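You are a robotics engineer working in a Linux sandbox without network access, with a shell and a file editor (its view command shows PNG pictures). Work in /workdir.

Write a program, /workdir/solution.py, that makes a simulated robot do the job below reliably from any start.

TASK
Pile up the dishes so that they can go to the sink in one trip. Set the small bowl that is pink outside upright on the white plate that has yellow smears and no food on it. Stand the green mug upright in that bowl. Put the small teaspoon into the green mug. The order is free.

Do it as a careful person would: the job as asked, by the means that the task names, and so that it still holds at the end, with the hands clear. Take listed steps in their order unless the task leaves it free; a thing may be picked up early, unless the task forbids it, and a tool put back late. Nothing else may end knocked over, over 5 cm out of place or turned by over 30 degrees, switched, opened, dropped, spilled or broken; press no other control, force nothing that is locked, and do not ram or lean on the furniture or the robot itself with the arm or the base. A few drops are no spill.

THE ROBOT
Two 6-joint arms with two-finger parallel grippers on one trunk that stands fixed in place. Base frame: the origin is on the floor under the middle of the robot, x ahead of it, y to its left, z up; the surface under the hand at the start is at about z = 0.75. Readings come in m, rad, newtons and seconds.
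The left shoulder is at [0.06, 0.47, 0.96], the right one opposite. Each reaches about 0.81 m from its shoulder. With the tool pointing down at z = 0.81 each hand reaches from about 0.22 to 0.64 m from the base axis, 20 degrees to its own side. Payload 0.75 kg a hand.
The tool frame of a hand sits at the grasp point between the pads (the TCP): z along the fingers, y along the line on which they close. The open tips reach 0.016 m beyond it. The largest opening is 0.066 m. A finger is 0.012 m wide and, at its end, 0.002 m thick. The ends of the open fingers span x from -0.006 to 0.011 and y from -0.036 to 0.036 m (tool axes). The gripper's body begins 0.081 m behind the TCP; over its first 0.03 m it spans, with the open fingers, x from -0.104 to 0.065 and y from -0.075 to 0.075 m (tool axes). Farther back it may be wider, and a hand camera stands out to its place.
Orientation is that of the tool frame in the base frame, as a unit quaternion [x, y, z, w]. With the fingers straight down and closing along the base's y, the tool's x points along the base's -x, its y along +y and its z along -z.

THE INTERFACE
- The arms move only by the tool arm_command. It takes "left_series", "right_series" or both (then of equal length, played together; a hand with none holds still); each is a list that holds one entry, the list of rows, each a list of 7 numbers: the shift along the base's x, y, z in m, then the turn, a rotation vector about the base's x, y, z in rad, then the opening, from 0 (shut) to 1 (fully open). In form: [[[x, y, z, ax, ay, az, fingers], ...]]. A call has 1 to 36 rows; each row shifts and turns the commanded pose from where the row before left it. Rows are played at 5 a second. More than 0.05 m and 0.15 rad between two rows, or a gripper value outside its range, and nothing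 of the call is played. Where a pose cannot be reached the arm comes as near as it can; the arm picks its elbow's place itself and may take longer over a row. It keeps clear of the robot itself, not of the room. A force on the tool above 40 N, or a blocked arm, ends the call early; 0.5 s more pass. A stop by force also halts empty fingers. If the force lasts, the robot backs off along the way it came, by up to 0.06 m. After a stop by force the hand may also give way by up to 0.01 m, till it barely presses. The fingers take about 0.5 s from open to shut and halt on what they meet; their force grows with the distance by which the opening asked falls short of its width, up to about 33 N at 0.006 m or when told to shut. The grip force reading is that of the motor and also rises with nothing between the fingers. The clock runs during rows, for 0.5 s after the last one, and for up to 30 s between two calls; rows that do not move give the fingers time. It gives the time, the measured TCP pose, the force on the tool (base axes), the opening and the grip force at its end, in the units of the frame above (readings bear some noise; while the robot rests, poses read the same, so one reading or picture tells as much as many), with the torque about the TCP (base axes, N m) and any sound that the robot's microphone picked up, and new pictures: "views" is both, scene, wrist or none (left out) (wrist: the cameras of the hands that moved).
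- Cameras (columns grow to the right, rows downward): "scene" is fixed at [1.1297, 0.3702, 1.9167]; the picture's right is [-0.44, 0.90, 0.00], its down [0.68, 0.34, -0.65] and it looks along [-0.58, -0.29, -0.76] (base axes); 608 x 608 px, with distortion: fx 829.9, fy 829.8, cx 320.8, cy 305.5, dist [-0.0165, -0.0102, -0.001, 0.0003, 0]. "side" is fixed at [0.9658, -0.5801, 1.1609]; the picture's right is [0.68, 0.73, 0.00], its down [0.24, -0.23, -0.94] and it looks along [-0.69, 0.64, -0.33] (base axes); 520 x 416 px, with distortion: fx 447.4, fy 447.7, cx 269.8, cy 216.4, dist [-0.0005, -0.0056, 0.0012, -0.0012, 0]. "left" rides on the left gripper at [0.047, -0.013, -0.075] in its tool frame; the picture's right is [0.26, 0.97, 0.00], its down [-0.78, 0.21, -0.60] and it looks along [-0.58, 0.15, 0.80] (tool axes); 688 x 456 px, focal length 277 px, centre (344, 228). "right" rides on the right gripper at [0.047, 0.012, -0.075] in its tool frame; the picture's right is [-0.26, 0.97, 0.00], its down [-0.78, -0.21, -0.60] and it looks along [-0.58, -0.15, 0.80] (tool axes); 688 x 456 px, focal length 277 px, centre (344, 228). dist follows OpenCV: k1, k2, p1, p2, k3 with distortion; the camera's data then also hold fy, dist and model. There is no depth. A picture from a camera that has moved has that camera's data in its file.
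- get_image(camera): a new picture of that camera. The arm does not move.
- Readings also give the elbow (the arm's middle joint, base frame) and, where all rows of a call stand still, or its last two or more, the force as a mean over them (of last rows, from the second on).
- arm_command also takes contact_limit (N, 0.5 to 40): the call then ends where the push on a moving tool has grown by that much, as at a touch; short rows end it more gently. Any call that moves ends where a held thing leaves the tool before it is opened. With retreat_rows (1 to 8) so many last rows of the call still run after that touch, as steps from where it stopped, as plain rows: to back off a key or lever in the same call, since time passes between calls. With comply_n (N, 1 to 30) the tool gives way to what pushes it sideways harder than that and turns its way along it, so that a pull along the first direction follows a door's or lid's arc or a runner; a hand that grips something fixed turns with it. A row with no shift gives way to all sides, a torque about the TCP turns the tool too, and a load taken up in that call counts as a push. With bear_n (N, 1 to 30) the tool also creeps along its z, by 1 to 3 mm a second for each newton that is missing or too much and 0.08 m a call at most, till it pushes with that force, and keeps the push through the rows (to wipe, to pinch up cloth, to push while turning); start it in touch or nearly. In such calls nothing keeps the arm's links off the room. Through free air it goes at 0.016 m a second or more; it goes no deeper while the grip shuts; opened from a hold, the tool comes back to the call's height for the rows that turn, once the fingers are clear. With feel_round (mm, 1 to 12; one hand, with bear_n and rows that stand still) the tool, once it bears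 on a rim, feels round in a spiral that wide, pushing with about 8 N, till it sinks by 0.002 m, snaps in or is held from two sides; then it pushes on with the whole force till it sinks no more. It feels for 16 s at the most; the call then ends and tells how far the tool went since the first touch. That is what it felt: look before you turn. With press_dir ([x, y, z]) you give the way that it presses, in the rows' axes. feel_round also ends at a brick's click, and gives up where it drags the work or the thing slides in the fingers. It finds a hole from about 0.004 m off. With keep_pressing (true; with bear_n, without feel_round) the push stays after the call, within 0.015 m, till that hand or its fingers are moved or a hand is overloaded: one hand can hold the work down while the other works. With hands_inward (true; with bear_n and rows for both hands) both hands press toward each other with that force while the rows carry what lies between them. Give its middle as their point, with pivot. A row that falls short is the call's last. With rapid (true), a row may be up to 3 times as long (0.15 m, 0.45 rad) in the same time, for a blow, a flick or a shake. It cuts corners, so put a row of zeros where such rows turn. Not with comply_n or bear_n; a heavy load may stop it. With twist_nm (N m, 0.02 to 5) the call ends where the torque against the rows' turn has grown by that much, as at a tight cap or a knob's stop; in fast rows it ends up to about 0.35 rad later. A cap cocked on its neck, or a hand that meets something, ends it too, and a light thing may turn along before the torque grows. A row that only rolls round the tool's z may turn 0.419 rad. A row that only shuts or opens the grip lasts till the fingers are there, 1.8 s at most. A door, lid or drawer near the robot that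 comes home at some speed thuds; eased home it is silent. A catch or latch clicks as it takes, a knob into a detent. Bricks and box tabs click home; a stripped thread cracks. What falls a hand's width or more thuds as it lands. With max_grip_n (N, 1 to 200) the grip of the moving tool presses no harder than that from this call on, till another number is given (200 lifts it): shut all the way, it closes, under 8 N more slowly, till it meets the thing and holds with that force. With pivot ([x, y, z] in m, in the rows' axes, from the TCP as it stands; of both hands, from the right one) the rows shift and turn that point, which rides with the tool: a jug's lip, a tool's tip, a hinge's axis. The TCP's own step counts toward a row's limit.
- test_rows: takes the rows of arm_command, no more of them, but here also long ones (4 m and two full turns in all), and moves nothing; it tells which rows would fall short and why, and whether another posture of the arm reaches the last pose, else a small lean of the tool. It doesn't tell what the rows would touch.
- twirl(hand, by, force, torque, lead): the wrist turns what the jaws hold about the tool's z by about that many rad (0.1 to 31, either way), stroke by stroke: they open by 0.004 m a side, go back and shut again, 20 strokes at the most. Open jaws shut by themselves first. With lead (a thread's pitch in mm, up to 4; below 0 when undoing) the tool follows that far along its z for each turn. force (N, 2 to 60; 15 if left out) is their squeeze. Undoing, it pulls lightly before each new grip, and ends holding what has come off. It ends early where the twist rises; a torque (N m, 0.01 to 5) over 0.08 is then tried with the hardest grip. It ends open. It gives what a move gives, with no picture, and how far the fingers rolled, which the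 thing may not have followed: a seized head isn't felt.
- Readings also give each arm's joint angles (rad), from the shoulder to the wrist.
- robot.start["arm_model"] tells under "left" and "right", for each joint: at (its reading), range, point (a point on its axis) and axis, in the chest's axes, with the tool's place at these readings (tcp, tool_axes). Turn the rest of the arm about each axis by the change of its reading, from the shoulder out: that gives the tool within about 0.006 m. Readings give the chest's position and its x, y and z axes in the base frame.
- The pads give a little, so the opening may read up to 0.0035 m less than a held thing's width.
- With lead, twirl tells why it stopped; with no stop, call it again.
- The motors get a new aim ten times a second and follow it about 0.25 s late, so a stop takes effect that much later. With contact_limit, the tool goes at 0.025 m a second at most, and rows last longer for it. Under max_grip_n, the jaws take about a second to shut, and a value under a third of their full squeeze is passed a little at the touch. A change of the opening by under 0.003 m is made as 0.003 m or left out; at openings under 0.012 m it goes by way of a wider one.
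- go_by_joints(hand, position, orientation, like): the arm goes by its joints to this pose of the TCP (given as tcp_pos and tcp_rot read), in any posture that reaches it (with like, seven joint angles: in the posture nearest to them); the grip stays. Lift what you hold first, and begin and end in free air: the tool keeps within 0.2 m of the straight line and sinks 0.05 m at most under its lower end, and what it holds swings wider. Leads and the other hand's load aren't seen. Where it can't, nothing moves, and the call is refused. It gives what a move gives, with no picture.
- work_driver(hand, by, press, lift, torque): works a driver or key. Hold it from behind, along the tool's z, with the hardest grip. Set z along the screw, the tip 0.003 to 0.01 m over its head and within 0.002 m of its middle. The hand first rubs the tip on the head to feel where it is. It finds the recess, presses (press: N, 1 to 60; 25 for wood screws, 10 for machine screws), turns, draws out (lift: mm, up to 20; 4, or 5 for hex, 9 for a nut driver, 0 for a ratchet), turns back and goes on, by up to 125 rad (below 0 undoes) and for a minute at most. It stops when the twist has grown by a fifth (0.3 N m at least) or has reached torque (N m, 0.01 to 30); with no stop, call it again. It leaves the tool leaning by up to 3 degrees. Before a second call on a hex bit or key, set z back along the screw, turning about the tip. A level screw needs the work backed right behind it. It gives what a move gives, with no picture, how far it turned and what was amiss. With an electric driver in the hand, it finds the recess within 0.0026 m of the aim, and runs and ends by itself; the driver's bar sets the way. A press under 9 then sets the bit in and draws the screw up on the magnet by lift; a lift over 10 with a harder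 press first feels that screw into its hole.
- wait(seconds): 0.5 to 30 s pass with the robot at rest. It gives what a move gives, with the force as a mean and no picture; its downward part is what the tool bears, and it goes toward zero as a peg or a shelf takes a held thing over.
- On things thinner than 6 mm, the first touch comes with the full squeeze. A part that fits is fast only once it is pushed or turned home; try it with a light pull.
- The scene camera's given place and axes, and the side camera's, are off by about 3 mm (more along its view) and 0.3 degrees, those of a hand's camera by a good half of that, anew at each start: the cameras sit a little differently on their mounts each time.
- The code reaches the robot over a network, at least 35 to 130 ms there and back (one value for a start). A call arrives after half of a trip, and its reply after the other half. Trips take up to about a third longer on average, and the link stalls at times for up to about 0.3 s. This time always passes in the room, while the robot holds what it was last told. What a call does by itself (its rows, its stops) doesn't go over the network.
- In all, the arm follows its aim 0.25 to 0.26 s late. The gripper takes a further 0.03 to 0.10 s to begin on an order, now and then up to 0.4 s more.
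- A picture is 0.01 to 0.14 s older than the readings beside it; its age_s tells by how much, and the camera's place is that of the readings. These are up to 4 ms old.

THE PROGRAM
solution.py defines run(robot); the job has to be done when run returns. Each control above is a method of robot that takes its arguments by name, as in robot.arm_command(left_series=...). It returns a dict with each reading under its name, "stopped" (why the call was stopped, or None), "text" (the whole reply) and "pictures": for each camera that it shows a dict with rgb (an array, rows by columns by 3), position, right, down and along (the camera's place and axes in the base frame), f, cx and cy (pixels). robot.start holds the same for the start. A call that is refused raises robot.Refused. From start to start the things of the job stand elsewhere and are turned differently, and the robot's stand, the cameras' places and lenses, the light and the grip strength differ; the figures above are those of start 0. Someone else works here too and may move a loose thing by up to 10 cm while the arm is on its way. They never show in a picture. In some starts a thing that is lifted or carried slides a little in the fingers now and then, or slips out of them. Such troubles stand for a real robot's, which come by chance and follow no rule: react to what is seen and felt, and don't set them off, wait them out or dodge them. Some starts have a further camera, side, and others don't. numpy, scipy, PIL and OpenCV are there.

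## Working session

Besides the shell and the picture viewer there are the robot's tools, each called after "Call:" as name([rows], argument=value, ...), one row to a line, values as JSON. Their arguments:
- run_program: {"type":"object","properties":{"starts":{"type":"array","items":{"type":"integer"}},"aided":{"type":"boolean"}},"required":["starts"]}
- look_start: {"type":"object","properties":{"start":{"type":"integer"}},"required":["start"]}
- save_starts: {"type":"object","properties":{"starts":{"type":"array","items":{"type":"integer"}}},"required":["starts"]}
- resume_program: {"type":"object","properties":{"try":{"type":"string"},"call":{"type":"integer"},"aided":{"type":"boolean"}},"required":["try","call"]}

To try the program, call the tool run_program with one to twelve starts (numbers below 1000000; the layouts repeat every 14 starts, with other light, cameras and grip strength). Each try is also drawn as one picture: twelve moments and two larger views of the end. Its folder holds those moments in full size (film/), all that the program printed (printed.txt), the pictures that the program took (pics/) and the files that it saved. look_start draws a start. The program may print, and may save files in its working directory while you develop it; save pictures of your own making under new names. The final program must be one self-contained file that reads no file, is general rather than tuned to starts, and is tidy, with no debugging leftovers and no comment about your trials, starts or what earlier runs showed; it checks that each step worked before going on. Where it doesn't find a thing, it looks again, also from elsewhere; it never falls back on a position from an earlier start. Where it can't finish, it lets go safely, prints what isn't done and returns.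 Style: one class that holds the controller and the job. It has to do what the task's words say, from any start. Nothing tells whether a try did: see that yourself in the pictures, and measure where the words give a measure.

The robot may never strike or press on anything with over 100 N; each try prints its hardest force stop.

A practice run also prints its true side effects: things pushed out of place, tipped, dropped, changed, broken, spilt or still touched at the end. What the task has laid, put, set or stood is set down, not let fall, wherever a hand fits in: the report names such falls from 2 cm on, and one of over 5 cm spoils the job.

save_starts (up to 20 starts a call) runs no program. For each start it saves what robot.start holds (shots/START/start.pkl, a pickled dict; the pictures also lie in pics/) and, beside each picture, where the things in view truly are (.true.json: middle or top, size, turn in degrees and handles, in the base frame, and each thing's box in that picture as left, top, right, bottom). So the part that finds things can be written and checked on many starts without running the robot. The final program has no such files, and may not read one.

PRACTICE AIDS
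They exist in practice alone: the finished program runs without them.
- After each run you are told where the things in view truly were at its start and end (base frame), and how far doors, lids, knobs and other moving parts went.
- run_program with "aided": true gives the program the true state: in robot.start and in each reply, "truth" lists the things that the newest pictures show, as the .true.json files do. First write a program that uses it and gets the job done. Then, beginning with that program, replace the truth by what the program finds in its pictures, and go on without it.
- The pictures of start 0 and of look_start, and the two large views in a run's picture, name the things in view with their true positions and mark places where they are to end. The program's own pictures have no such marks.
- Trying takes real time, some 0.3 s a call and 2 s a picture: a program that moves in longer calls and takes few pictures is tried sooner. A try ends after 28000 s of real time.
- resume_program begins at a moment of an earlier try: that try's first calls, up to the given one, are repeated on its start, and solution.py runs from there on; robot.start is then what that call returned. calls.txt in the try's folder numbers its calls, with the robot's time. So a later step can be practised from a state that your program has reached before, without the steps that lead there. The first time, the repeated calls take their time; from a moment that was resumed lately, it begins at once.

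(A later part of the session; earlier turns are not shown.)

```bash
cd /workdir; sed -n 360,705p src/d_job.py
```

```text
                          clearance(placed(tools, FINGERS), fingers) + (0.025 if hanging.any() else 0.008))
        risk = 3 * np.clip((0.04 - room) / 0.028, 0, 1) ** 2 + 1.5 * unseen(self.backdrop, placed(tools, BODY)).any(-1)
        effort = 1.5 * strains ** 2 + 5 * stretch(joints).max(0) ** 2
        if name == 'spoon':
            effort += 3 * hanging * np.clip(1 - side_on(self.backdrop, frames)[:, None] / 0.8, 0, 1) ** 2
        costs[usable] = np.where(room > 0.012, effort[usable] + risk, np.inf)
        return costs, joints[0]

    def route(self, hand, name, hold, start, goal):
        """The joint path on which an upright thing is carried over the others to above its goal, or None."""
        swing = (yaw_of(goal @ np.linalg.inv(start)) + np.pi) % (2 * np.pi) - np.pi
        share = np.linspace(0, 1, 30)
        points = np.r_[underside(name), placed(hold, BODY)]
        for angle in (swing, swing - 2 * np.pi * np.sign(swing)):
            frames = pose(start[:3, 3] + share[:, None] * (goal[:3, 3] - start[:3, 3]),
                          about('z', angle * (share - 1) + yaw_of(goal)))
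            rises = rise_over(placed(frames, points), np.r_[self.obstacles(name), TABLE_TOP], 0.022)
            path = self.solve(hand, shifted(frames, ramped(rises, frames[:, :3, 3])[:, None] * UP) @ hold)
            if self.smooth(path):
                return path
        return None

    def cheapest(self, name, goals, onward, caution):
        """The cheapest hand, grasp and goal with which a thing can be carried; `onward` is each goal's own cost."""
        takes, holds, risks = grasps(name)
        options = []
        for hand in HANDS:
            first, start = self.hold_costs(hand, name, self.things[name][None], takes)
            first = first[0] + caution * risks
            usable = np.argsort(first)[:min(np.isfinite(first).sum(), 40000 // len(goals))]
            second, end = self.hold_costs(hand, name, goals, holds[usable])
            total = first[usable] + second + onward[:, None] + 0.08 * np.square(end - start[:, usable])[..., 3:].sum(-1)
            for goal, hold in zip(*np.unravel_index(np.argsort(total, axis=None)[:60], total.shape)):
                options.append(SimpleNamespace(cost=total[goal, hold], hand=hand, goal=goals[goal],
                                               take=takes[usable[hold]], hold=holds[usable[hold]]))
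        for option in sorted((option for option in options if option.cost < np.inf), key=lambda option: option.cost):
            if name == 'spoon' or self.route(option.hand, name, option.hold, self.things[name], option.goal) is not None:
                return option
        return SimpleNamespace(cost=np.inf)

    def free_spots(self, name):
        """Poses on the bare table amid the dishes at which a thing can be left for another grasp."""
        spots = on_level(((0.32, 0.6), (-0.3, 0.26)), 0.05)
        spots = spots[clearance(spots[:, None, :3, 3] - UP, self.obstacles(name)) > 0.095]
        spots = spots[bare(self.backdrop, spots, 0.08)]
        return (spots[:, None] @ pose(rotation=about('z', circle(12 if name == 'spoon' else 4)))).reshape(-1, 4, 4)

    def onward_costs(self, name, spots, goals):
        """What it would cost to bring a thing from each of these spots to its support."""
        takes, holds, risks = grasps(name)
        costs = np.full(len(spots), np.inf)
        for hand in HANDS:
            last = self.hold_costs(hand, name, goals, holds)[0].min(0) + risks
            usable = np.argsort(last)[:40]
            costs = np.minimum(costs, (self.hold_costs(hand, name, spots, takes[usable])[0] + last[usable]).min(1))
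        return costs

    def plan(self, name, aside=False):
        """Which hand takes a thing how, and where it goes: to its support, or else to a free spot."""
        goals = resting_poses(name, self.things[SUPPORT[name]])
        best = self.cheapest(name, goals, np.full(len(goals), np.inf if aside else 0.0), 1.0)
        best.direct = True
        if best.cost > 4.0 and len(spots := self.free_spots(name)):
            onward = 3.0 + 3.0 * apart(spots, self.things[name]) + self.onward_costs(name, spots, goals)
            relay = self.cheapest(name, spots, onward, 0.5)
            relay.direct = False
            best = min(best, relay, key=lambda option: option.cost)
        if best.cost == np.inf:
            self.false_spoons += [self.spoon_found] * (name == 'spoon')
            raise RuntimeError(f'no hand can bring the {name} to the {SUPPORT[name]}')
        return best

    # ---- handling

    def approach(self, name, aside):
        """Bring open fingers just above a thing, following the thing if it has been moved."""
        for _ in range(4):
            plan, planned = self.plan(name, aside), self.things[name]
            hand = plan.hand
            self.park(HANDS[hand == 'left'])
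            if name == 'spoon' and plan.direct:
                # Shut fingers will hide the mug, so the hand is checked against it now.
                self.opening[hand] = 1.0
                tool = shifted(plan.goal @ plan.hold, 0.13 * UP)
                camera_up = tool @ pose(rotation=about('z', np.pi * (tool[2, 0] < 0)))
                self.swing(hand, camera_up if strain(self.solve(hand, camera_up)) < 1.2 else tool)
                self.look(hand)
            self.opening[hand] = OPEN_GAP[name] / FULL_GAP
            self.swing(hand, shifted(standing_off(planned @ plan.take), 0.015 * UP))
            for _ in range(4):
                self.sight(hand, name)
                if apart(self.things[name], planned) > 0.03 or np.linalg.norm(turn_between(self.things[name], planned)) > 0.3:
                    break
                above, tool = raised(self.things[name] @ plan.take, HOVER[name]), self.tool(hand)
                if np.linalg.norm((above - tool)[:3, 3]) < 0.012 and np.linalg.norm(turn_between(above, tool)) < 0.1:
                    return plan
                self.glide(hand, above, tolerance=0.005)
        raise RuntimeError(f'the {name} does not stay in its place')

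    def sight(self, hand, name, height_known=False):
        """Make sure of a thing's place, as the hand's own camera sees it."""
        if name == 'spoon':
            view = behind(self.snap(hand), self.standing(), 4)
            spreads = (0.014, 0.012, 0.002 if height_known else 0.006, 0.06, 0.05, 0.07)
            spoon = fitted_spoon(view, levelled(self.things[name]), spreads)
            if spoon is not None:
                self.things[name] = spoon
                return
            self.false_spoons.append(self.spoon_found)
        elif name in self.look(hand).anywhere:
            return
        raise RuntimeError(f'the {name} is not where it was')

    def reach(self, name, plan):
        """Bring the open fingers round a thing. For the spoon they feel for the table."""
        hand = plan.hand
        for _ in range(3):
            grasp = self.things[name] @ plan.take
            self.glide(hand, raised(grasp, 0.018 if name == 'spoon' else 0.04), tolerance=0.004)
            if name == 'spoon':
                self.land(hand, grasp[2, 3], 0.02)
                lowest = placed(self.tool(hand), TIPS * (1, self.gap[hand], 1))[:, 2].min()
                self.error[hand] = self.error[hand] + np.r_[(TABLE - lowest) * UP, 0.0, 0.0, 0.0]
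            else:
                self.glide(hand, grasp, 0.01)
            self.sight(hand, name, height_known=True)
            tool = self.tool(hand)
            miss = (self.things[name] @ plan.take - tool)[:3, 3]
            if np.linalg.norm(miss) < 0.012 and abs(miss @ tool[:3, 1]) < 0.007:
                return
            self.glide(hand, raised(tool, HOVER[name]), tolerance=0.02)
            if np.linalg.norm(miss) > 0.04:
                break
        raise RuntimeError(f'the fingers do not get round the {name}')

    def pick(self, name, plan):
        hand = plan.hand
        self.reach(name, plan)
        # For the flat spoon the fingertips have to stay on the table as they shut.
        self.set_gap(hand, 0.0, (name == 'spoon') * (0.003 + abs(self.tool(hand)[2, 1]) * self.gap[hand] / 2))
        if not HOLDING_GAP < self.gap[hand] < WIDEST_HOLD[name]:
            raise RuntimeError(f'the fingers did not shut on the {name} as they should')
        # The pads centre and align the thing; within their plane it stays as it lay.
        tool = self.tool(hand)
        off = np.linalg.inv(tool) @ self.things[name] @ plan.take
        off = nudged(np.eye(4), np.r_[off[:3, 3], turn_between(np.eye(4), off)] * (1, 0, 1, 0, 1, 0))
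        self.held = SimpleNamespace(hand=hand, name=name, pose=off @ np.linalg.inv(plan.hold), overlap=overlap(name, plan.hold),
                                    origin=self.things[name] @ plan.take @ np.linalg.inv(plan.hold))
        self.glide(hand, shifted(tool, 0.025 * UP), 0.01, 0.01)
        self.check_hold()

    def check_hold(self):
        """Look at the held thing, which may have slid in the fingers."""
        held = self.held
        if self.gap[held.hand] < HOLDING_GAP:
            raise RuntimeError(f'the {held.name} has slipped out of the fingers')
        seen = self.look(held.hand)
        tool = self.tool(held.hand)
        frame = tool @ held.pose
        if held.name == 'spoon' and frame[2, 0] < -0.5 and clearance(placed(frame, SPOON[-1:]), self.obstacles()) > 0.005:
            if (swung := swung_spoon(seen.scene, self.backdrop, tool, frame)) is not None:
                held.pose = np.linalg.inv(tool) @ swung
        self.things[held.name] = tool @ held.pose
        return seen

    def held_badly(self):
        """Whether the spoon has rolled onto its edge, or a dish has slid down to the fingertips."""
        held = self.held
        if held.name == 'spoon':
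            return self.gap[held.hand] < ROLLED_GAP
        return overlap(held.name, np.linalg.inv(held.pose)) < min(held.overlap - 0.008, 0.014)

    def carry(self, goals, height):
        """Bring the held thing to a height above the best of these poses, and give that pose's index."""
        hand, name, hold = self.held.hand, self.held.name, np.linalg.inv(self.held.pose)
        costs, joints = self.hold_costs(hand, name, goals, hold[None], 1.15)
        costs = costs[:, 0] + 0.3 * np.square(joints[:, 0] - self.joints[hand])[:, 3:].sum(1)
        for best in [index for index in np.argsort(costs) if costs[index] < np.inf]:
            above = shifted(goals[best], height * UP)
            if name == 'spoon':
                self.swing(hand, above @ hold)
            elif (path := self.route(hand, name, hold, self.things[name], above)) is not None:
                self.follow(hand, path, 0.02)
            else:
                continue
            self.settle(hand, above @ hold)
            return best
        raise RuntimeError(f'the {name} cannot be carried to its place')

    def deliver(self, spot=None):
        """Carry the held thing to its support, or else to a spot on the table, and set it down."""
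        hand, name = self.held.hand, self.held.name
        support = SUPPORT[name] if spot is None else None

        def goals():
            return resting_poses(name, self.things[support]) if support else spot[None]

        hover = ROUND[support].height - ROUND[support].floor + 0.025 if support else 0.025
        best = self.carry(goals(), hover + 0.04 * (support == 'mug'))
        for _ in range(4):
            seen = self.check_hold()
            if support and support not in seen.anywhere:
                raise RuntimeError(f'the {support} is not where it was')
            if support == 'mug' and self.held_badly():
                raise RuntimeError('the spoon has rolled in the fingers')
            goal = goals()[best]
            if apart(self.things[name], goal) > 0.02 or np.linalg.norm(turn_between(self.things[name], goal)) > 0.25:
                best = self.carry(goals(), hover)
            elif apart(self.things[name], goal) > 0.006 or self.things[name][2, 3] > goal[2, 3] + hover + 0.02:
                self.glide(hand, shifted(goal, hover * UP) @ np.linalg.inv(self.held.pose))
            else:
                break
        else:
            raise RuntimeError(f'the {name} does not come to rest above its place')
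        self.glide(hand, shifted(goal, 0.022 * UP) @ np.linalg.inv(self.held.pose), 0.012)
        self.check_hold()
        if apart(goals()[best], goal) > 0.015:
            raise RuntimeError(f'the {support} has moved')
        goal = goals()[best] @ np.linalg.inv(self.held.pose)
        self.glide(hand, shifted(goal, 0.01 * UP), 0.008)
        # A push through the spoon would rock the mug, so the spoon is let go just short of the floor.
        self.land(hand, goal[2, 3] + 0.007 * (support == 'mug'), 0.0)
        self.let_go(hand)
        self.spoon_put |= support == 'mug'

    def let_go(self, hand):
        if self.held:
            self.things[self.held.name] = self.tool(hand) @ self.held.pose
        self.held = None
        self.set_gap(hand, min(max(self.gap[hand] + 0.023, 0.03), FULL_GAP))
        self.glide(hand, raised(self.tool(hand), 0.05), 0.012, 0.02)

    def back_off(self):
        """After a trouble: put down what is still held, and draw the hand away."""
        for hand in HANDS:
            if np.abs(self.joints[hand] - PARKED).max() < 0.1:
                continue
            with suppress(RuntimeError, self.robot.Refused):
                self.send(hand, np.zeros((2, 6)))
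                if self.held and self.gap[hand] > HOLDING_GAP:
                    self.glide(hand, shifted(self.tool(hand), 0.03 * UP), tolerance=0.02)
                    self.check_hold()
                    self.deliver(self.held.origin)
                    continue
            with suppress(RuntimeError, self.robot.Refused):
                if self.held and self.gap[hand] > HOLDING_GAP:
                    tool = self.tool(hand)
                    lowest = placed(tool @ self.held.pose, underside(self.held.name))[:, 2].min()
                    self.land(hand, tool[2, 3] - lowest + TABLE, 0.0)
            with suppress(RuntimeError, self.robot.Refused):
                self.let_go(hand)

    # ---- the steps

    def vantage(self, target, distance):
        """Look down on a point with the camera of whichever hand gets there best."""
        yaw, tilt = grid(circle(24), np.radians([10, 20, 30, 40])).T
        tools = pose(target + distance * UP, about('z', yaw) @ about('y', np.pi + tilt)) @ pose(-CAMERA)
        room = clearance(placed(tools, np.r_[BODY, FINGERS]), self.obstacles())
        joints = {hand: self.solve(hand, tools) for hand in HANDS}
        costs = {hand: strain(angles) + 0.1 * stretch(angles) + (tilt - 0.45) ** 2 + 9 * (room < 0.04)
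                 for hand, angles in joints.items()}
        hand = min(HANDS, key=lambda hand: costs[hand].min())
        if costs[hand].min() > 1.3:
            return None
        self.park(HANDS[hand == 'left'])
        self.opening[hand] = 1.0
        self.swing(hand, tools[costs[hand].argmin()])
        return self.look(hand)

    def search(self, name):
        """Look for a thing from above, with the hands' cameras."""
        for target in on_level(((0.33, 0.6), (-0.3, 0.31)), 0.2):
            seen = self.vantage(target[:3, 3], 0.32)
            area = around(target, 0.22)
            if seen and (self.note_spoon(seen.wrist, area) if name == 'spoon' else self.relocate(seen.wrist, name, area, 0.3)):
                if name != 'spoon':
                    self.rest_on_support(seen.wrist, name)
                return
        self.false_spoons = []
        self.vain_searches += 1
        raise RuntimeError(f'the {name} was not found')

    def sits(self, name):
        """Whether the bowl or the mug stands upright amid its support."""
        return (self.stacked(name) and apart(self.things[name], self.things[SUPPORT[name]]) < 0.022
                and tilt_of(self.things[name]) < 10 + 2 * self.reseatings)

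    def undone(self):
        """The things that are not in their places yet, in the order in which they are to be moved."""
        self.survey()
        for name in ('plate', 'bowl', 'mug'):
            if name not in self.things:
                self.search(name)
        spoon_in_doubt = self.spoon_put or 'spoon' not in self.things
        for distance, aside in ((0.16, 0.0), (0.15, 0.025), (0.15, -0.025)):
            if self.sits('bowl') and self.stacked('mug') and (spoon_in_doubt or not self.sits('mug')):
                seen = self.vantage(self.things['mug'][:3, 3] + (0.0, aside, ROUND['mug'].height), distance)
                if spoon_in_doubt:
                    spoon = seen and spoon_in_mug(seen.wrist, self.things['mug'])
                    self.spoon_put, spoon_in_doubt = spoon is not None, spoon is None
                    if self.spoon_put:
                        self.things['spoon'] = spoon
        left = [name for name in ('bowl', 'mug') if not self.sits(name)]
        return left + ['spoon'] * bool(left or not self.spoon_put)

    def move(self, name):
        """Bring a thing to its place, or a step nearer to it."""
        aside = name == 'bowl' and self.stacked('mug')
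        if aside:
            name = 'mug'
        if name not in self.things:
            self.search(name)
        plan = self.approach(name, aside)
        if name == 'mug' and self.stacked(name):
            self.reseatings += 1
            if self.spoon_put:
                self.things.pop('spoon', None)
        self.pick(name, plan)
        if self.held_badly() and self.held.origin[2, 3] < TABLE + 0.01 and (plan.direct or name != 'spoon'):
            self.deliver(self.held.origin)
        else:
            self.deliver(None if plan.direct else plan.goal)

    def run(self):
        left = list(SUPPORT)
        for moves_left in range(MOST_MOVES, -1, -1):
            try:
                left = self.undone()
                if not left or not moves_left:
                    break
                self.move(left[0])
            except (RuntimeError, self.robot.Refused) as trouble:
                print('Trouble:', trouble)
                self.back_off()
                if self.vain_searches == 2:
                    break
        for hand in HANDS:
            with suppress(RuntimeError, self.robot.Refused):
                self.park(hand)
        for name in left:
            print(f'Not done: the {name} was not seen in its place {"on" if name == "bowl" else "in"} the {SUPPORT[name]}.')


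def run(robot):
    DishPiler(robot).run()
```

```bash
cd /workdir; sed -n 1,270p src/b_vision.py
```

```text
# -------------------------------------------------------------------- vision

def project(view, points, camera=None):
    """Pixel columns and rows of base points; far outside for points behind."""
    camera = view.camera if camera is None else camera
    local = (points - camera[..., None, :3, 3]) @ camera[..., :3, :3]
    depth = np.maximum(local[..., 2], 1e-4)
    x, y = local[..., 0] / depth, local[..., 1] / depth
    if view.dist is not None:
        k1, k2, p1, p2, k3 = view.dist
        r2 = np.minimum(x * x + y * y, 2.0)
        k = 1 + r2 * (k1 + r2 * (k2 + r2 * k3))
        x, y = (x * k + 2 * p1 * x * y + p2 * (r2 + 2 * x * x),
                y * k + p1 * (r2 + 2 * y * y) + 2 * p2 * x * y)
    return np.stack([view.fx * x + view.cx - 0.5, view.fy * y + view.cy - 0.5], -1)


def pixel_index(view, pixels):
    """Nearest rows and columns; what lies outside falls on the hidden border."""
    rows, columns = view.clear.shape
    return (np.clip(pixels[..., 1] + 0.5, 0, rows - 1).astype(np.intp),
            np.clip(pixels[..., 0] + 0.5, 0, columns - 1).astype(np.intp))


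def disc(radius):
    return cv2.getStructuringElement(cv2.MORPH_ELLIPSE, (2 * radius + 1,) * 2)


def make_view(picture, cast=None, on_hand=False):
    """A picture with its camera, as colour maps relative to the table's own colour."""
    axes = np.array([picture['right'], picture['down'], picture['along']], float).T
    view = SimpleNamespace(
        camera=pose(picture['position'], Rotation.from_matrix(axes).as_matrix()),
        fx=picture['f'], fy=picture.get('fy', picture['f']), cx=picture['cx'], cy=picture['cy'],
        dist=picture.get('dist'), on_hand=on_hand, votes={})
    rgb = cv2.GaussianBlur(np.asarray(picture['rgb'], np.float32), (0, 0), 0.6)
    view.clear = np.zeros(rgb.shape[:2], bool)
    view.clear[2:-2, 2:-2] = True

    index = pixel_index(view, project(view, grid(np.arange(0.24, 0.8, 0.01), np.arange(-0.4, 0.4, 0.01), [TABLE])))
    table = rgb[index][view.clear[index]]
    if len(table) < 200:
        table = rgb.reshape(-1, 3)[::29]
    bright = table.mean(1)
    table = table[bright >= 0.55 * np.percentile(bright, 90)]
    view.cast = np.median(table / (table.mean(1, keepdims=True) + 1e-3), 0) if cast is None else cast
    red, green, blue = cv2.split(rgb / (view.cast * max(np.median(table.mean(1)), 20.0)).astype(np.float32))

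    total = red + green + blue + 0.25
    view.light = (red + green + blue) / 3
    view.maps = {'dark': -0.4 * np.log(total / 3),
                 'pink': np.clip(np.minimum(red + blue - 2 * green, 2 * (red - green)) / total, 0, 1),
                 'green': np.clip((green - np.maximum(red, blue)) / total, 0, 1),
                 'yellow': (np.minimum(red, green) - blue) / total,
                 'brown': np.minimum(red - green, green - blue) / total,
                 'teal': (np.minimum(green, blue) - red) / total}
    view.painted = {'pink': view.maps['pink'] > 0.08, 'green': view.maps['green'] > 0.06}
    black = (view.light < 0.3) & ~view.painted['pink'] & ~view.painted['green']
    if on_hand:
        # The fingers reach no higher into the picture than this.
        black[:int(view.cy - 0.34 * view.fy)] = False
    black = cv2.morphologyEx(black.astype(np.uint8), cv2.MORPH_OPEN, disc(3))
    _, labels, sizes, _ = cv2.connectedComponentsWithStats(black)
    robot = sizes[:, cv2.CC_STAT_AREA] > 4000
    robot[labels[~view.clear]], robot[0] = True, False
    view.clear &= cv2.dilate(robot[labels].astype(np.uint8), disc(3)) == 0
    view.open_to = {'pink': view.clear & ~view.painted['green'], 'green': view.clear & ~view.painted['pink']}
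    view.open_to['dark'] = view.open_to['pink'] & view.open_to['green']
    return view


def without(view, hidden):
    return SimpleNamespace(**{**vars(view), 'open_to': {colour: mask & ~hidden for colour, mask in view.open_to.items()}})


def behind(view, things, margin=2):
    """The view without the pixels that these round things cover."""
    for name, frame in things.items():
        view = without(view, silhouette(view, name, frame, margin))
    return view


def within_bowl(view, frame):
    """The view without the bowl's own wall, which hides the foot of what stands in it."""
    opening = covered(view, placed(frame, rim_points('bowl', 40) * (0.9, 0.9, 1)))
    return without(view, silhouette(view, 'bowl', frame, 2) & ~opening)


def edge_votes(view, colour, slack):
    """Per direction (16) and pixel: does the colour rise that way within `slack` pixels?"""
    if (colour, slack) not in view.votes:
        across = cv2.Sobel(view.maps[colour], cv2.CV_32F, 1, 0) / 4
        down = cv2.Sobel(view.maps[colour], cv2.CV_32F, 0, 1) / 4
        size = np.hypot(across, down) + 1e-6
        low, high = (0.03, 0.09) if colour == 'dark' else (0.012, 0.035)
        strength = np.clip((size - low) / (high - low), 0, 1) * view.clear
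        layers = []
        for angle in circle(16):
            agreement = (across * np.float32(np.cos(angle)) + down * np.float32(np.sin(angle))) / size
            layer = strength * np.clip((agreement - 0.85) / 0.1, 0, 1)
            layers.append(cv2.dilate((255 * layer).astype(np.uint8), disc(slack)))
        view.votes[colour, slack] = np.stack(layers)
    return view.votes[colour, slack]


def rim_points(name, count):
    return ROUND[name].ring * heading(circle(count)) + ROUND[name].rim * UP


def outward(pixels):
    """Normals of a projected rim that is seen from its open side."""
    along = np.roll(pixels, -1, -2) - np.roll(pixels, 1, -2)
    return unit(np.stack([-along[..., 1], along[..., 0]], -1))


def wall_points(name, count):
    """Points on the coloured outside, and their normals."""
    height, radius = ROUND[name].wall.T
    around = heading(circle(count))[:, None]
    normals = unit(around - np.gradient(radius, height)[:, None] * UP)
    return (radius[:, None] * around + height[:, None] * UP).reshape(-1, 3), normals.reshape(-1, 3)


def rim_votes(view, name, frames, slack, camera, count):
    """For points round a rim: whether its edge shows there, whether they are in sight, and their pixels."""
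    shape = ROUND[name]
    pixels = project(view, placed(frames, rim_points(name, count)), camera)
    normals, index = outward(pixels), pixel_index(view, pixels)
    direction = np.round(np.arctan2(normals[..., 1], normals[..., 0]) * 8 / np.pi).astype(np.intp) % 16
    layers = edge_votes(view, shape.colour, slack)
    votes = layers[(direction, *index)]
    if name == 'cup':
        votes = np.maximum(votes, layers[((direction + 8) % 16, *index)])
    return votes / 255, view.open_to[shape.colour][index], pixels


def evidence(view, name, frames, slack, camera=None, count=32):
    """How well a view bears out a round thing at these poses: about 0.5 and more
    where it is, 0 where it is out of sight, below 0 where it is not."""
    shape = ROUND[name]
    camera = view.camera if camera is None else camera
    open_to = view.open_to[shape.colour]
    eye = np.einsum('...ji,...j->...i', frames[..., :3, :3], camera[..., :3, 3] - frames[..., :3, 3])
    sees_inside = eye[..., 2] > shape.rim
    votes, in_sight, _ = rim_votes(view, name, frames, slack, camera, count)
    score = sees_inside * (in_sight * (votes - 0.3)).mean(-1)
    if shape.wall is None:
        return score

    painted = view.painted[shape.colour]
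    index = pixel_index(view, project(view, placed(frames, rim_points(name, 12) * (0.8, 0.8, 1)), camera))
    score = score - sees_inside * painted[index].mean(-1)
    points, normals = wall_points(name, count // 2)
    facing = np.maximum((unit(eye[..., None, :] - points) * normals).sum(-1) - 0.2, 0)
    index = pixel_index(view, project(view, placed(frames, points), camera))
    agreed = (facing * open_to[index] * (2 * painted[index] - 1)).sum(-1)
    return score + 0.6 * agreed / (facing.sum(-1) + 0.01 * len(points))


def outline(view, name, frame, camera, count=96):
    """Points of a thing that show as edges, and the way in which its colour rises there."""
    shape = ROUND[name]
    points = rim_points(name, count)
    normals = outward(project(view, placed(frame, points), camera))
    if (camera[:3, 3] - frame[:3, 3]) @ frame[:3, 2] < shape.rim:
        points, normals = points[:0], normals[:0]
    if shape.wall is None:
        return points, normals
    wall = wall_points(name, 60)[0]
    pixels = np.clip(project(view, placed(frame, wall), camera), -1e4, 1e4).astype(np.float32)
    hull = cv2.convexHull(pixels, returnPoints=False)[:, 0]
    points, normals = [points], [normals]
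    for first, second in zip(hull, np.roll(hull, -1)):
        along = pixels[second] - pixels[first]
        if min(wall[first, 2], wall[second, 2]) < shape.wall[-1, 0]:
            pieces = int(np.linalg.norm(wall[second] - wall[first]) / 0.004) + 1
            points.append(wall[first] + (np.arange(pieces)[:, None] + 0.5) / pieces * (wall[second] - wall[first]))
            normals.append(np.tile(unit(np.array([-along[1], along[0]])), (pieces, 1)))
    return np.concatenate(points), np.concatenate(normals)


def edge_offsets(view, colour, pixels, normals, reach):
    """How far along the normals the real edges lie, in pixels, with weights."""
    steps = np.arange(-reach - 1, reach + 1.01, 0.25)
    line = np.clip(pixels[:, None] + steps[:, None] * normals[:, None], -9, 9999)
    profile = map_coordinates(view.maps[colour], [line[..., 1], line[..., 0]], order=1)
    rise, steps = profile[:, 8:] - profile[:, :-8], steps[4:-4]
    best = (np.minimum(rise, 0.1) * np.exp(-0.5 * (steps / reach) ** 2) + rise).argmax(1)
    each = np.arange(len(pixels))
    usable = view.open_to[colour][pixel_index(view, line[each, best + 4])] & (best > 0) & (best < len(steps) - 1)
    return steps[best], usable * np.clip((rise[each, best] - 0.015) / 0.05, 0, 1)


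def fit_outlines(sightings, start, information, reaches=(7, 5, 4, 3, 2, 2)):
    """Robust least squares on the things' edges; gives the unknowns and their covariance.

    sightings(x) lists (view, name, thing's pose, camera's pose) for the unknowns
    x, which have a prior of zero with the given information matrix.
    """
    x = np.array(start, float)
    for reach in reaches:
        seen = sightings(x)
        outlines = [outline(*sighting) for sighting in seen]

        def drawn(changed):
            return [project(view, placed(frame, points), camera)
                    for (view, _, frame, camera), (points, _) in zip(changed, outlines)]

        pixels = drawn(seen)
        found = [edge_offsets(view, ROUND[name].colour, at, normals, reach)
                 for (view, name, _, _), at, (_, normals) in zip(seen, pixels, outlines)]
        offsets, weights = (np.concatenate(part) for part in zip(*found))
        pixels, normals = np.concatenate(pixels), np.concatenate([normals for _, normals in outlines])
        slopes = np.array([((np.concatenate(drawn(sightings(x + change))) - pixels) * normals).sum(1) / 1e-5
                           for change in 1e-5 * np.eye(len(x))]).T * (weights > 0)[:, None]
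        step = np.zeros(len(x))
        for spread in np.array([1.0, 0.8, 0.6, 0.6, 0.6]) * reach:
            trust = 0.15 * weights / (1 + ((offsets - slopes @ step) / spread) ** 2) ** 2
            total = slopes.T @ (slopes * trust[:, None]) + information
            step = np.linalg.solve(total, slopes.T @ (trust * offsets) - information @ x)
        x += step
    return x, np.linalg.inv(total)


def peaks(frames, scores, least, distance, most=6):
    """The best scoring poses that lie at least `distance` apart."""
    found, scores = [], scores.copy()
    while len(found) < most and scores.max() >= least:
        best = scores.argmax()
        found.append((frames[best], scores[best]))
        scores[apart(frames, frames[best]) < distance] = -np.inf
    return found


def best_poses(view, name, frames, step):
    """Those of the poses, about `step` apart, that a view bears out best."""
    distance = np.linalg.norm(view.camera[:3, 3] - frames[:, :3, 3].mean(0) - ROUND[name].rim * UP)
    slack = int(np.clip(np.round(0.75 * step * view.fx / distance), 2, 7))
    scores = [evidence(view, name, part, slack) for part in np.array_split(frames, len(frames) // 4000 + 1)]
    return peaks(frames, np.concatenate(scores), 0.15, ROUND[name].radius)


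def refined(view, name, frame, freedom):
    """A pose fitted to one view, within the given spreads, and its evidence."""
    change, _ = fit_outlines(lambda x: [(view, name, nudged(frame, x), view.camera)], np.zeros(6),
                             np.diag(1 / np.square(freedom)), (5, 3, 2))
    frame = nudged(frame, change)
    return frame, evidence(view, name, frame, 2, count=80)


def plate_marks(view, frame):
    """How yellow a plate's smears are, and what share of its well is covered by food."""
    spots = grid(*[np.arange(-0.085, 0.086, 0.003)] * 2)
    radius = np.linalg.norm(spots, axis=1)
    index = pixel_index(view, project(view, placed(frame, np.c_[spots, np.interp(radius, (0.05, 0.07), (0.008, 0.025))])))
    shown = view.open_to['dark'][index] & (view.maps['teal'][index] < 0.04)
    yellow = view.maps['yellow'][index][shown & (radius < 0.085)]
    brown = view.maps['brown'][index][shown & (radius < 0.055)]
    if len(yellow) < 1200 or len(brown) < 400:
        return 0.0, 0.0
    return np.percentile(yellow, 90) - np.percentile(yellow, 30), np.mean(brown > 0.05)


def covered(view, points, margin=0):
    """The pixels within the hull of these points."""
    pixels = project(view, points)
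    mask = np.zeros(view.clear.shape, np.uint8)
    if np.abs(pixels).max() < 2e4:
        cv2.fillConvexPoly(mask, cv2.convexHull(np.round(pixels).astype(np.int32)), 1)
```

```bash
cd /workdir; sed -n 270,509p src/b_vision.py; cat src/z_dev.py
```

```text
        cv2.fillConvexPoly(mask, cv2.convexHull(np.round(pixels).astype(np.int32)), 1)
    return cv2.dilate(mask, disc(margin)) > 0


def silhouette(view, name, frame, margin=0):
    """The pixels that a round thing covers, without any handle."""
    shape = ROUND[name]
    points = rim_points(name, 40) * (shape.radius / shape.ring, shape.radius / shape.ring, 1)
    points = np.r_[points, points * (1, 1, 0.5) if shape.wall is None else wall_points(name, 40)[0]]
    return covered(view, placed(frame, points), margin)


def handle_evidence(view, frame):
    """For each of 72 turns of the mug about its axis, how well a view shows the handle there."""
    points = placed(frame @ pose(rotation=about('z', circle(72))), np.insert(HANDLE, 1, 0.0, axis=1))
    index = pixel_index(view, project(view, points))
    slack = int(np.clip(0.003 * view.fx / np.linalg.norm(view.camera[:3, 3] - points[0, 0]), 1, 8))
    telling = view.open_to['green'] & ~silhouette(view, 'mug', frame, 2 * slack)
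    green = cv2.dilate((view.painted['green'] & telling).astype(np.uint8), disc(slack))
    return (telling[index] * (2.0 * green[index] - 1)).mean(-1)


def spoon_points(along, across, margin=0.0):
    """Points of the spoon: `across` runs from -1 to 1 over its width plus a margin."""
    along, across = grid(along, across).T
    half = np.interp(along, SPOON[:, 0], SPOON[:, 1]) + margin
    return np.c_[along, across * half, np.interp(along, SPOON[:, 0], SPOON[:, 2])]


def spoon_evidence(view, frames, grain, slack=0, head_only=False):
    """How well a view shows glinting metal against a plain ground at these poses (up to 1).

    `grain` is the number of pixels over which a sharp edge changes.
    """
    shade = view.maps['dark']
    if ('metal', grain, slack) not in view.votes:
        view.votes['metal', grain, slack] = (cv2.dilate(shade, disc(slack)),
                                             cv2.morphologyEx(shade, cv2.MORPH_GRADIENT, disc(grain)))
    darkest, glint = view.votes['metal', grain, slack]

    def at(points):
        return pixel_index(view, project(view, placed(frames, points)))

    ring = SPOON_HEAD + 0.031 * heading(circle(12))
    ground = at(ring if head_only else np.r_[spoon_points(np.arange(-0.07, 0.071, 0.014), (-1, 1), 0.010),
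                                             spoon_points((-0.080, 0.079), (-1, 0, 1))])
    level = np.median(shade[ground], -1)[..., None]

    def odd(values):
        return np.clip((np.abs(values - level) - 0.05) / 0.11, 0, 1)

    def metal(index):
        shown = view.open_to['dark'][index]
        return (odd(darkest[index]) * shown).mean(-1) * np.clip(glint[index] * shown / 0.12, 0, 1).mean(-1)

    clutter = np.where(view.open_to['dark'][ground], odd(shade[ground]), 0.6).mean(-1)
    head = metal(at(spoon_points(np.arange(0.032, 0.068, 0.008), (-0.75, 0, 0.75))))
    if head_only:
        return head - 1.3 * clutter
    return np.sqrt(head * metal(at(spoon_points(np.arange(-0.067, 0.026, 0.005), (-0.5, 0.5))))) - 1.3 * clutter


def find_spoons(view, area):
    """Spoon-like poses on the table within an area, with their evidence, best first."""
    head = pose(-SPOON_HEAD * (1, 0, 0))
    spots = pose(grid(np.arange(*area[0], 0.006), np.arange(*area[1], 0.006), [TABLE]))
    distance = np.linalg.norm(view.camera[:3, 3] - spots[:, :3, 3].mean(0))
    grain = int(np.clip(np.round(0.0025 * view.fx / distance), 2, 6))
    found = []
    for spot, _ in peaks(spots, spoon_evidence(view, spots @ head, grain, 1, head_only=True), 0.1, 0.02, most=10):
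        moves = grid(*[(-0.005, 0.0, 0.005)] * 2, [0.0], [0.0], [0.0], circle(90))
        frames = nudged(spot, moves) @ head
        frame = frames[spoon_evidence(view, frames, grain, grain).argmax()]
        for step in (0.002, 0.001):
            moves = grid(*[np.arange(-2, 3) * step] * 2, [0.0], [0.0], [0.0], np.arange(-2, 3) * step * 15)
            scores = spoon_evidence(view, nudged(frame, moves), grain)
            frame = nudged(frame, moves[np.argsort(scores)[-6:]].mean(0))
        found.append((frame, scores.max()))
    return sorted(found, key=lambda item: -item[1])


def edges_along(view, pixels, along, slack):
    """The votes for edges that run the given way at these pixels: those that darken to one side, and to the other."""
    direction = np.round(np.arctan2(along[..., 0], -along[..., 1]) * 8 / np.pi).astype(np.intp) % 8
    layers, index = edge_votes(view, 'dark', slack), pixel_index(view, pixels)
    return layers[(direction, *index)] / 255, layers[(direction + 8, *index)] / 255


def spoon_edges(view, frames, slack):
    """For the spoon at these poses, the pixels of its outline that show as a sharp edge, and those in sight."""
    corners = np.r_[SPOON, SPOON[-2::-1] * (1, -1, 1)]
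    way = np.r_[0.0, np.cumsum(np.linalg.norm(np.diff(corners, axis=0), axis=1))]
    points = np.stack([np.interp(np.arange(0, way[-1], 0.003), way, values) for values in corners.T], -1)
    pixels = project(view, placed(frames, points))
    along = np.roll(pixels, -1, -2) - np.roll(pixels, 1, -2)
    lengths = np.linalg.norm(along, axis=-1).clip(0, 30) / 2 * view.open_to['dark'][pixel_index(view, pixels)]
    return (lengths * np.maximum(*edges_along(view, pixels, along, slack))).sum(-1), lengths.sum(-1)


def searched(score, start, covariance):
    """The best scoring values within a prior, found by ever narrower sampling round the best so far."""
    random, root = np.random.default_rng(0), np.linalg.cholesky(covariance)
    best = np.zeros((1, len(start)))
    for scale, slack, count in ((1.3, 7, 2400), (0.5, 4, 900), (0.3, 4, 500), (0.17, 2, 400), (0.09, 2, 400)):
        steps = scale * random.standard_normal((count, len(start)))
        tries = np.r_[best, best[random.integers(len(best), size=count)] + steps]
        best = tries[np.argsort(0.005 * np.square(tries).sum(1) - score(start + tries @ root.T, slack))[:16]]
    return start + root @ best[:4].mean(0)


def best_pose(score, frames, spreads):
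    """The best scoring of the poses frames(x), for unknowns x with these spreads."""
    return frames(searched(lambda x, slack: score(frames(x), slack), np.zeros(len(spreads)), np.diag(np.square(spreads))))


def fitted_spoon(view, frame, spreads):
    """The spoon's pose near a guess as a close view shows it, or None if its outline does not show."""
    def score(frames, slack):
        shown, in_sight = spoon_edges(view, frames, slack)
        return (shown - 0.5 * in_sight) / 400

    frame = best_pose(score, lambda x: frame @ stepped(x), spreads)
    shown, in_sight = spoon_edges(view, frame, 2)
    return frame if shown > max(0.7 * in_sight, 180) else None


def spoon_contrast(view, change, frames, slack=0):
    """How much of a spoon's length stands out at these poses as a narrow strip in a map of change (up to 1)."""
    along = np.arange(-0.068, 0.0681, 0.004)
    head = np.interp(along, (0.02, 0.035), (0, 1))
    pixels = project(view, placed(frames, spoon_points(along, (0, 1)) - 0.003 * np.repeat(head, 2)[:, None] * UP))
    middle, side = pixels[..., ::2, :], pixels[..., 1::2, :]
    span = middle[..., -1:, :] - middle[..., :1, :]
    normal = unit(span) @ np.array([[0.0, 1.0], [-1.0, 0.0]])
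    scale = view.fx / np.linalg.norm(frames[..., None, :3, 3] - view.camera[:3, 3], axis=-1)
    half = np.maximum(np.abs(((side - middle) * normal).sum(-1)), (0.001 + 0.004 * head) * scale) + 3 + slack

    def at(picture, way):
        return map_coordinates(picture, np.moveaxis(middle + way * half[..., None] * normal, -1, 0)[::-1], order=1)

    on = at(cv2.dilate(change, disc(slack + 1)), 0)
    strip = np.clip((on - np.maximum(at(change, -1), at(change, 1))) / 0.12, 0, 1)
    length = np.linalg.norm(span, axis=-1) / (scale * np.ptp(along))
    return np.average(length * strip - 0.4 * np.clip(1 - on / 0.1, 0, 1), -1, 1 + 2 * head)


def side_on(view, frames):
    """1 where a camera sees a hanging spoon from the side, 0 where it faces the camera."""
    return np.abs((unit((view.camera[:3, 3] - frames[..., :3, 3]) * (1, 1, 0)) * frames[..., :3, 1]).sum(-1))


def swung_spoon(view, backdrop, tool, guess):
    """The pose of the hanging spoon if it has clearly swung in the fingers, else None.
    `backdrop` is an earlier view of the same camera."""
    change = np.abs(view.maps['dark'] - backdrop.maps['dark']).clip(0, 0.3)
    along = (placed(tool, 0.012 * UP[None])[0] - guess[:3, 3]) @ guess[:3, 0]
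    pinch = pose((along, 0.0, np.interp(along, SPOON[:, 0], SPOON[:, 2])))

    def fit(swing):
        spreads = np.array([0.005, 0.004, 0.004, 0.15, swing, 0.03])
        frame = best_pose(lambda frames, slack: spoon_contrast(view, change, frames, (slack - 1) // 2),
                          lambda x: guess @ pinch @ stepped(np.clip(x, -2.5 * spreads, 2.5 * spreads)) @ np.linalg.inv(pinch),
                          spreads)
        return frame, spoon_contrast(view, change, frame)

    frame, score = fit(0.25)
    return frame if side_on(view, tool) > 0.4 and score > max(fit(0.03)[1] + 0.1, 0.3) else None


def spoon_in_mug(view, mug):
    """The pose of a spoon that, seen from above, runs as a thin strip from the mug's floor up across its plain inside, or None."""
    side, aside, back = grid(circle(90), np.arange(-0.018, 0.019, 0.006), (0.01, 0.025)).T
    tips = aside[:, None] * heading(side + np.pi / 2) - back[:, None] * heading(side) + ROUND['mug'].floor * UP
    rims = 0.033 * heading(side) + ROUND['mug'].height * UP
    pixels = project(view, placed(mug, tips[:, None] + np.linspace(0.4, 0.95, 24)[:, None] * (rims - tips)[:, None]))
    along = pixels[:, -1:] - pixels[:, :1]
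    strips = np.minimum(*edges_along(view, pixels, along, 4)).mean(1) * (np.linalg.norm(along[:, 0], axis=1) > 25)
    best = strips.argmax()
    if strips[best] < 0.4:
        return None
    down = unit(tips[best] - rims[best])
    across = unit(np.cross(UP, down))
    return mug @ pose(tips[best] - SPOON[-1, 0] * down, np.c_[down, across, np.cross(down, across)])


def shows(view, name, frame, slack=3):
    """Whether a view bears out a round thing at this pose, as far as it is in sight."""
    votes, in_sight, pixels = rim_votes(view, name, frame, slack, view.camera, 120)
    lengths = in_sight * np.linalg.norm(np.roll(pixels, 1, 0) - pixels, axis=1).clip(0, 30)
    return (lengths @ votes > max(120, 0.5 * lengths.sum())
            or evidence(view, name, frame, slack, count=80) > max(0.08, 0.35 * in_sight.mean()))


def on_level(area, step, height=TABLE):
    return pose(grid(np.arange(*area[0], step), np.arange(*area[1], step), [height]))


def around(frame, reach):
    return [(middle - reach, middle + reach) for middle in frame[:2, 3]]


def find_round(view, name, area, height=TABLE):
    """Poses of round things of a kind that stand in an area, with their evidence, best first."""
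    found = [refined(view, name, frame, LEVEL) for frame, _ in best_poses(view, name, on_level(area, 0.005, height), 0.005)]
    return sorted(found, key=lambda item: -item[1])


def find_painted(view, painted, radius, height, distance):
    """Places on the table above which a body of this size and paint shows."""
    spots = on_level(WORK_AREA, radius / 2)
    body = np.concatenate([radius * heading(circle(6)) + level * UP for level in np.linspace(0, height, 4)])
    index = pixel_index(view, project(view, placed(spots, body)))
    scores = np.where(view.clear[index], 2.0 * painted[index] - 1, 0).mean(-1)
    return [frame for frame, _ in peaks(spots, scores, 0.3, distance, most=3)]


def find_clutter(view):
    """The other things on the table, as upright cylinders."""
    plates = [frame for frame, score in find_round(view, 'plate', WORK_AREA) if score > 0.2]
    for frame in plates:
        view = behind(view, {'plate': frame}, 5)
    cups = [frame for frame, score in find_round(view, 'cup', WORK_AREA) if score > 0.4]
    jugs = find_painted(view, (view.maps['teal'] > 0.05) & ~view.painted['green'], 0.04, 0.12, 0.15)
    trifles = find_painted(view, view.painted['pink'] & view.open_to['pink'], 0.012, 0.02, 0.08)
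    kinds = ((plates, 0.1, 0.045), (cups, 0.05, 0.1), (jugs, 0.1, 0.24), (trifles, 0.05, 0.035))
    return np.reshape([[*frame[:2, 3], radius, TABLE + height] for frames, radius, height in kinds for frame in frames], (-1, 4)), view


def bare(view, spots, radius):
    """Whether the table round these spots is in sight and free of sharp edges."""
    marked = (cv2.morphologyEx(view.maps['dark'], cv2.MORPH_GRADIENT, disc(1)) > 0.14) | ~view.open_to['dark']
    points = grid(*[np.arange(-radius, radius, 0.004)] * 2, [0.0])
    points = points[np.linalg.norm(points, axis=1) < radius]
    return marked[pixel_index(view, project(view, placed(spots, points)))].sum(-1) < 5


def unseen(view, points):
    """Whether points are as low as a cup's rim, at places where a cup would not be fully in the picture."""
    pixels = project(view, points)
    return (points[..., 2] < TABLE + 0.125) & ((pixels < 15) | (pixels > np.subtract(view.clear.shape[::-1], 15))).any(-1)


# ---- dev tail
import copy as _copy, pickle as _pickle, traceback as _tb, time as _time
np.set_printoptions(precision=3, suppress=True, linewidth=200)
_NM = {'curry plate': 'plate', 'small bowl': 'bowl', 'mug': 'mug', 'teaspoon': 'spoon'}


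class _Spy:
    def __init__(s, robot):
        s.r = robot; s.start = robot.start; s.Refused = robot.Refused; s.n = 0; s.log = []; s.truth = {}; s.inhand = None; s.last = robot.start
        s.keep('start', {}, robot.start)

    def keep(s, name, kw, rep):
        small = {k: v for k, v in rep.items() if k != 'pictures'}
        small['pictures'] = {c: {k: v for k, v in p.items() if k != 'rgb'} for c, p in (rep.get('pictures') or {}).items()}
        s.log.append((s.n, name, kw, small)); s.last = rep if "clock" in rep else s.last
        T = rep.get('truth')
        if isinstance(T, dict): T = T.get('things')
        for t in T or []:
            if t['name'] in _NM and not (t['name'] == 'mug' and abs(t['yaw'] - 110) < 0.2 and t['centre'][0] > 0.6): s.truth[_NM[t['name']]] = t
        if rep.get('stopped'): print(s.n, 'STOPPED', rep['stopped'][:70])
        job = getattr(s, 'job', None) if 'job' in vars(s) else None
        if job and job.held and 'clock' in rep and job.held.name in s.truth:
            h, t = job.held.hand, s.truth[job.held.name]
            job.take_readings(rep); tool = job.tool(h)
            c = (np.array(t['centre']) - tool[:3, 3]) @ tool[:3, :3] * 1000
            now = np.r_[c, job.gap[h] * 4000]
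            if s.inhand is None or s.inhand[0] is not job.held: s.inhand = (job.held, now)
            if np.abs(now - s.inhand[1]).max() > 7: print(s.n, 'SLIDE', job.held.name, np.round(now - s.inhand[1])[:3], 'g%.4f T%d z%.3f' % (job.gap[h], t['tilt'], t['centre'][2]))
            s.inhand = (job.held, now)

    def __getattr__(s, name):
        def call(**kw):
            s.n += 1
            rep = getattr(s.r, name)(**kw); s.keep(name, kw, rep); return rep
        return call


class _Dev(DishPiler):
    snaps = []

    def state(self):
        return _copy.deepcopy({k: v for k, v in vars(self).items() if k not in ('robot', 'plan', 'backdrop')})

    def show(self, tag):
        out = []
        for n, f in self.things.items():
            t = self.robot.truth.get(n)
            held = self.held and self.held.name == n
            if held or tag == 'SURVEY' or n == getattr(self, 'now', None):
                s = '%s%s (%.3f %.3f %.3f t%.0f)' % (n[0], '*' if held else '', *f[:3, 3], tilt_of(f))
                if t:
                    c = placed(f, np.array([{'plate': (0, 0, .014), 'bowl': (0, 0, .031), 'mug': (.019, 0, .0475), 'spoon': (0, 0, .007)}[n]]))[0]
                    s += '[%.0f %.0f %.0f T%d]' % (*(1000 * (c - t['centre'])), t['tilt'])
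                out.append(s)
        print(self.robot.n, '%.0fs' % self.robot.last['clock'], tag, ' '.join(out))

    def look(self, hand):
        before, n = self.state(), self.robot.n
        seen = super().look(hand)
        if self.held: self.things[self.held.name] = self.tool(hand) @ self.held.pose
        self.snaps.append(('look', hand, n, before, self.state(), dict(self.robot.truth)))
        self.show('look %s S:%s W:%s e%s r%s g%.4f' % (hand[0], ''.join(sorted(x[0] for x in seen.anywhere)), ''.join(sorted(x[0] for x in seen.in_wrist)),
                  np.round(self.error[hand][:3] * 1000).astype(int).tolist(), np.round(np.degrees(self.error[hand][3:]), 1).tolist(), self.gap[hand]))
        return seen

    def survey(self):
        for hand in HANDS:
            self.park(hand)
        before, n = self.state(), self.robot.n
        out = super().survey()
        self.snaps.append(('survey', None, n, before, self.state(), dict(self.robot.truth)))
        self.show('SURVEY')
        return out

    def sight(self, hand, name, height_known=False):
        before, n = self.state(), self.robot.n
        try:
            super().sight(hand, name, height_known)
        finally:
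            if name == 'spoon':
                self.snaps.append(('sight', hand, n, before, self.state(), dict(self.robot.truth)))
                self.show('sight z%.3f' % self.tool(hand)[2, 3])

    def undone(self):
        out = super().undone(); print('UNDONE', out); return out

    def plan(self, name, aside=False):
        p = super().plan(name, aside); self.now = name
        print('PLAN', name, p.hand, '%.2f' % p.cost, 'direct' if p.direct else 'relay', 'elbow %.2f' % self.solve(p.hand, self.things[name] @ p.take)[2], 'tilt %.0f %.0f' % (180 - tilt_of(self.things[name] @ p.hold), 180 - tilt_of(p.goal @ p.hold)), 'along %.0f skew %.0f' % (1000 * placed(p.hold, 0.016 * UP[None])[0, 0], np.degrees(turn_between(p.hold, p.take)[2])) if name == 'spoon' else '')
        return p

    def land(self, hand, expected, beyond):
        n = self.robot.n
        out = super().land(hand, expected, beyond)
        print(self.robot.n, 'land', np.round([1000 * (e[3][hand + '_tcp_pos'][2] + self.error[hand][2] - expected) for e in self.robot.log if e[0] >= n and 'clock' in e[3]], 1))
        return out

    def settle(self, hand, goal, tolerance=0.003):
        n = self.robot.n; e0 = np.linalg.norm(goal[:3, 3] - self.tool(hand)[:3, 3])
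        super().settle(hand, goal, tolerance)
        self.snaps.append(('settle', e0, self.robot.n - n, np.linalg.norm(goal[:3, 3] - self.tool(hand)[:3, 3]), tolerance))


_Job = _Dev


def run(robot):
    spy = _Spy(robot); t0 = _time.time()
    try:
        spy.job = _Job(spy); spy.job.run()
    except Exception:
        print(_tb.format_exc()[-900:])
    print(' ' * 2000); print('TILTS', {k[0]: v['tilt'] for k, v in spy.truth.items()})
    print('END calls', spy.n, 'clock', spy.last['clock'], 'cpu %.0f' % _time.process_time())
    _pickle.dump((spy.log, _Dev.snaps), open('log.pkl', 'wb'))
```

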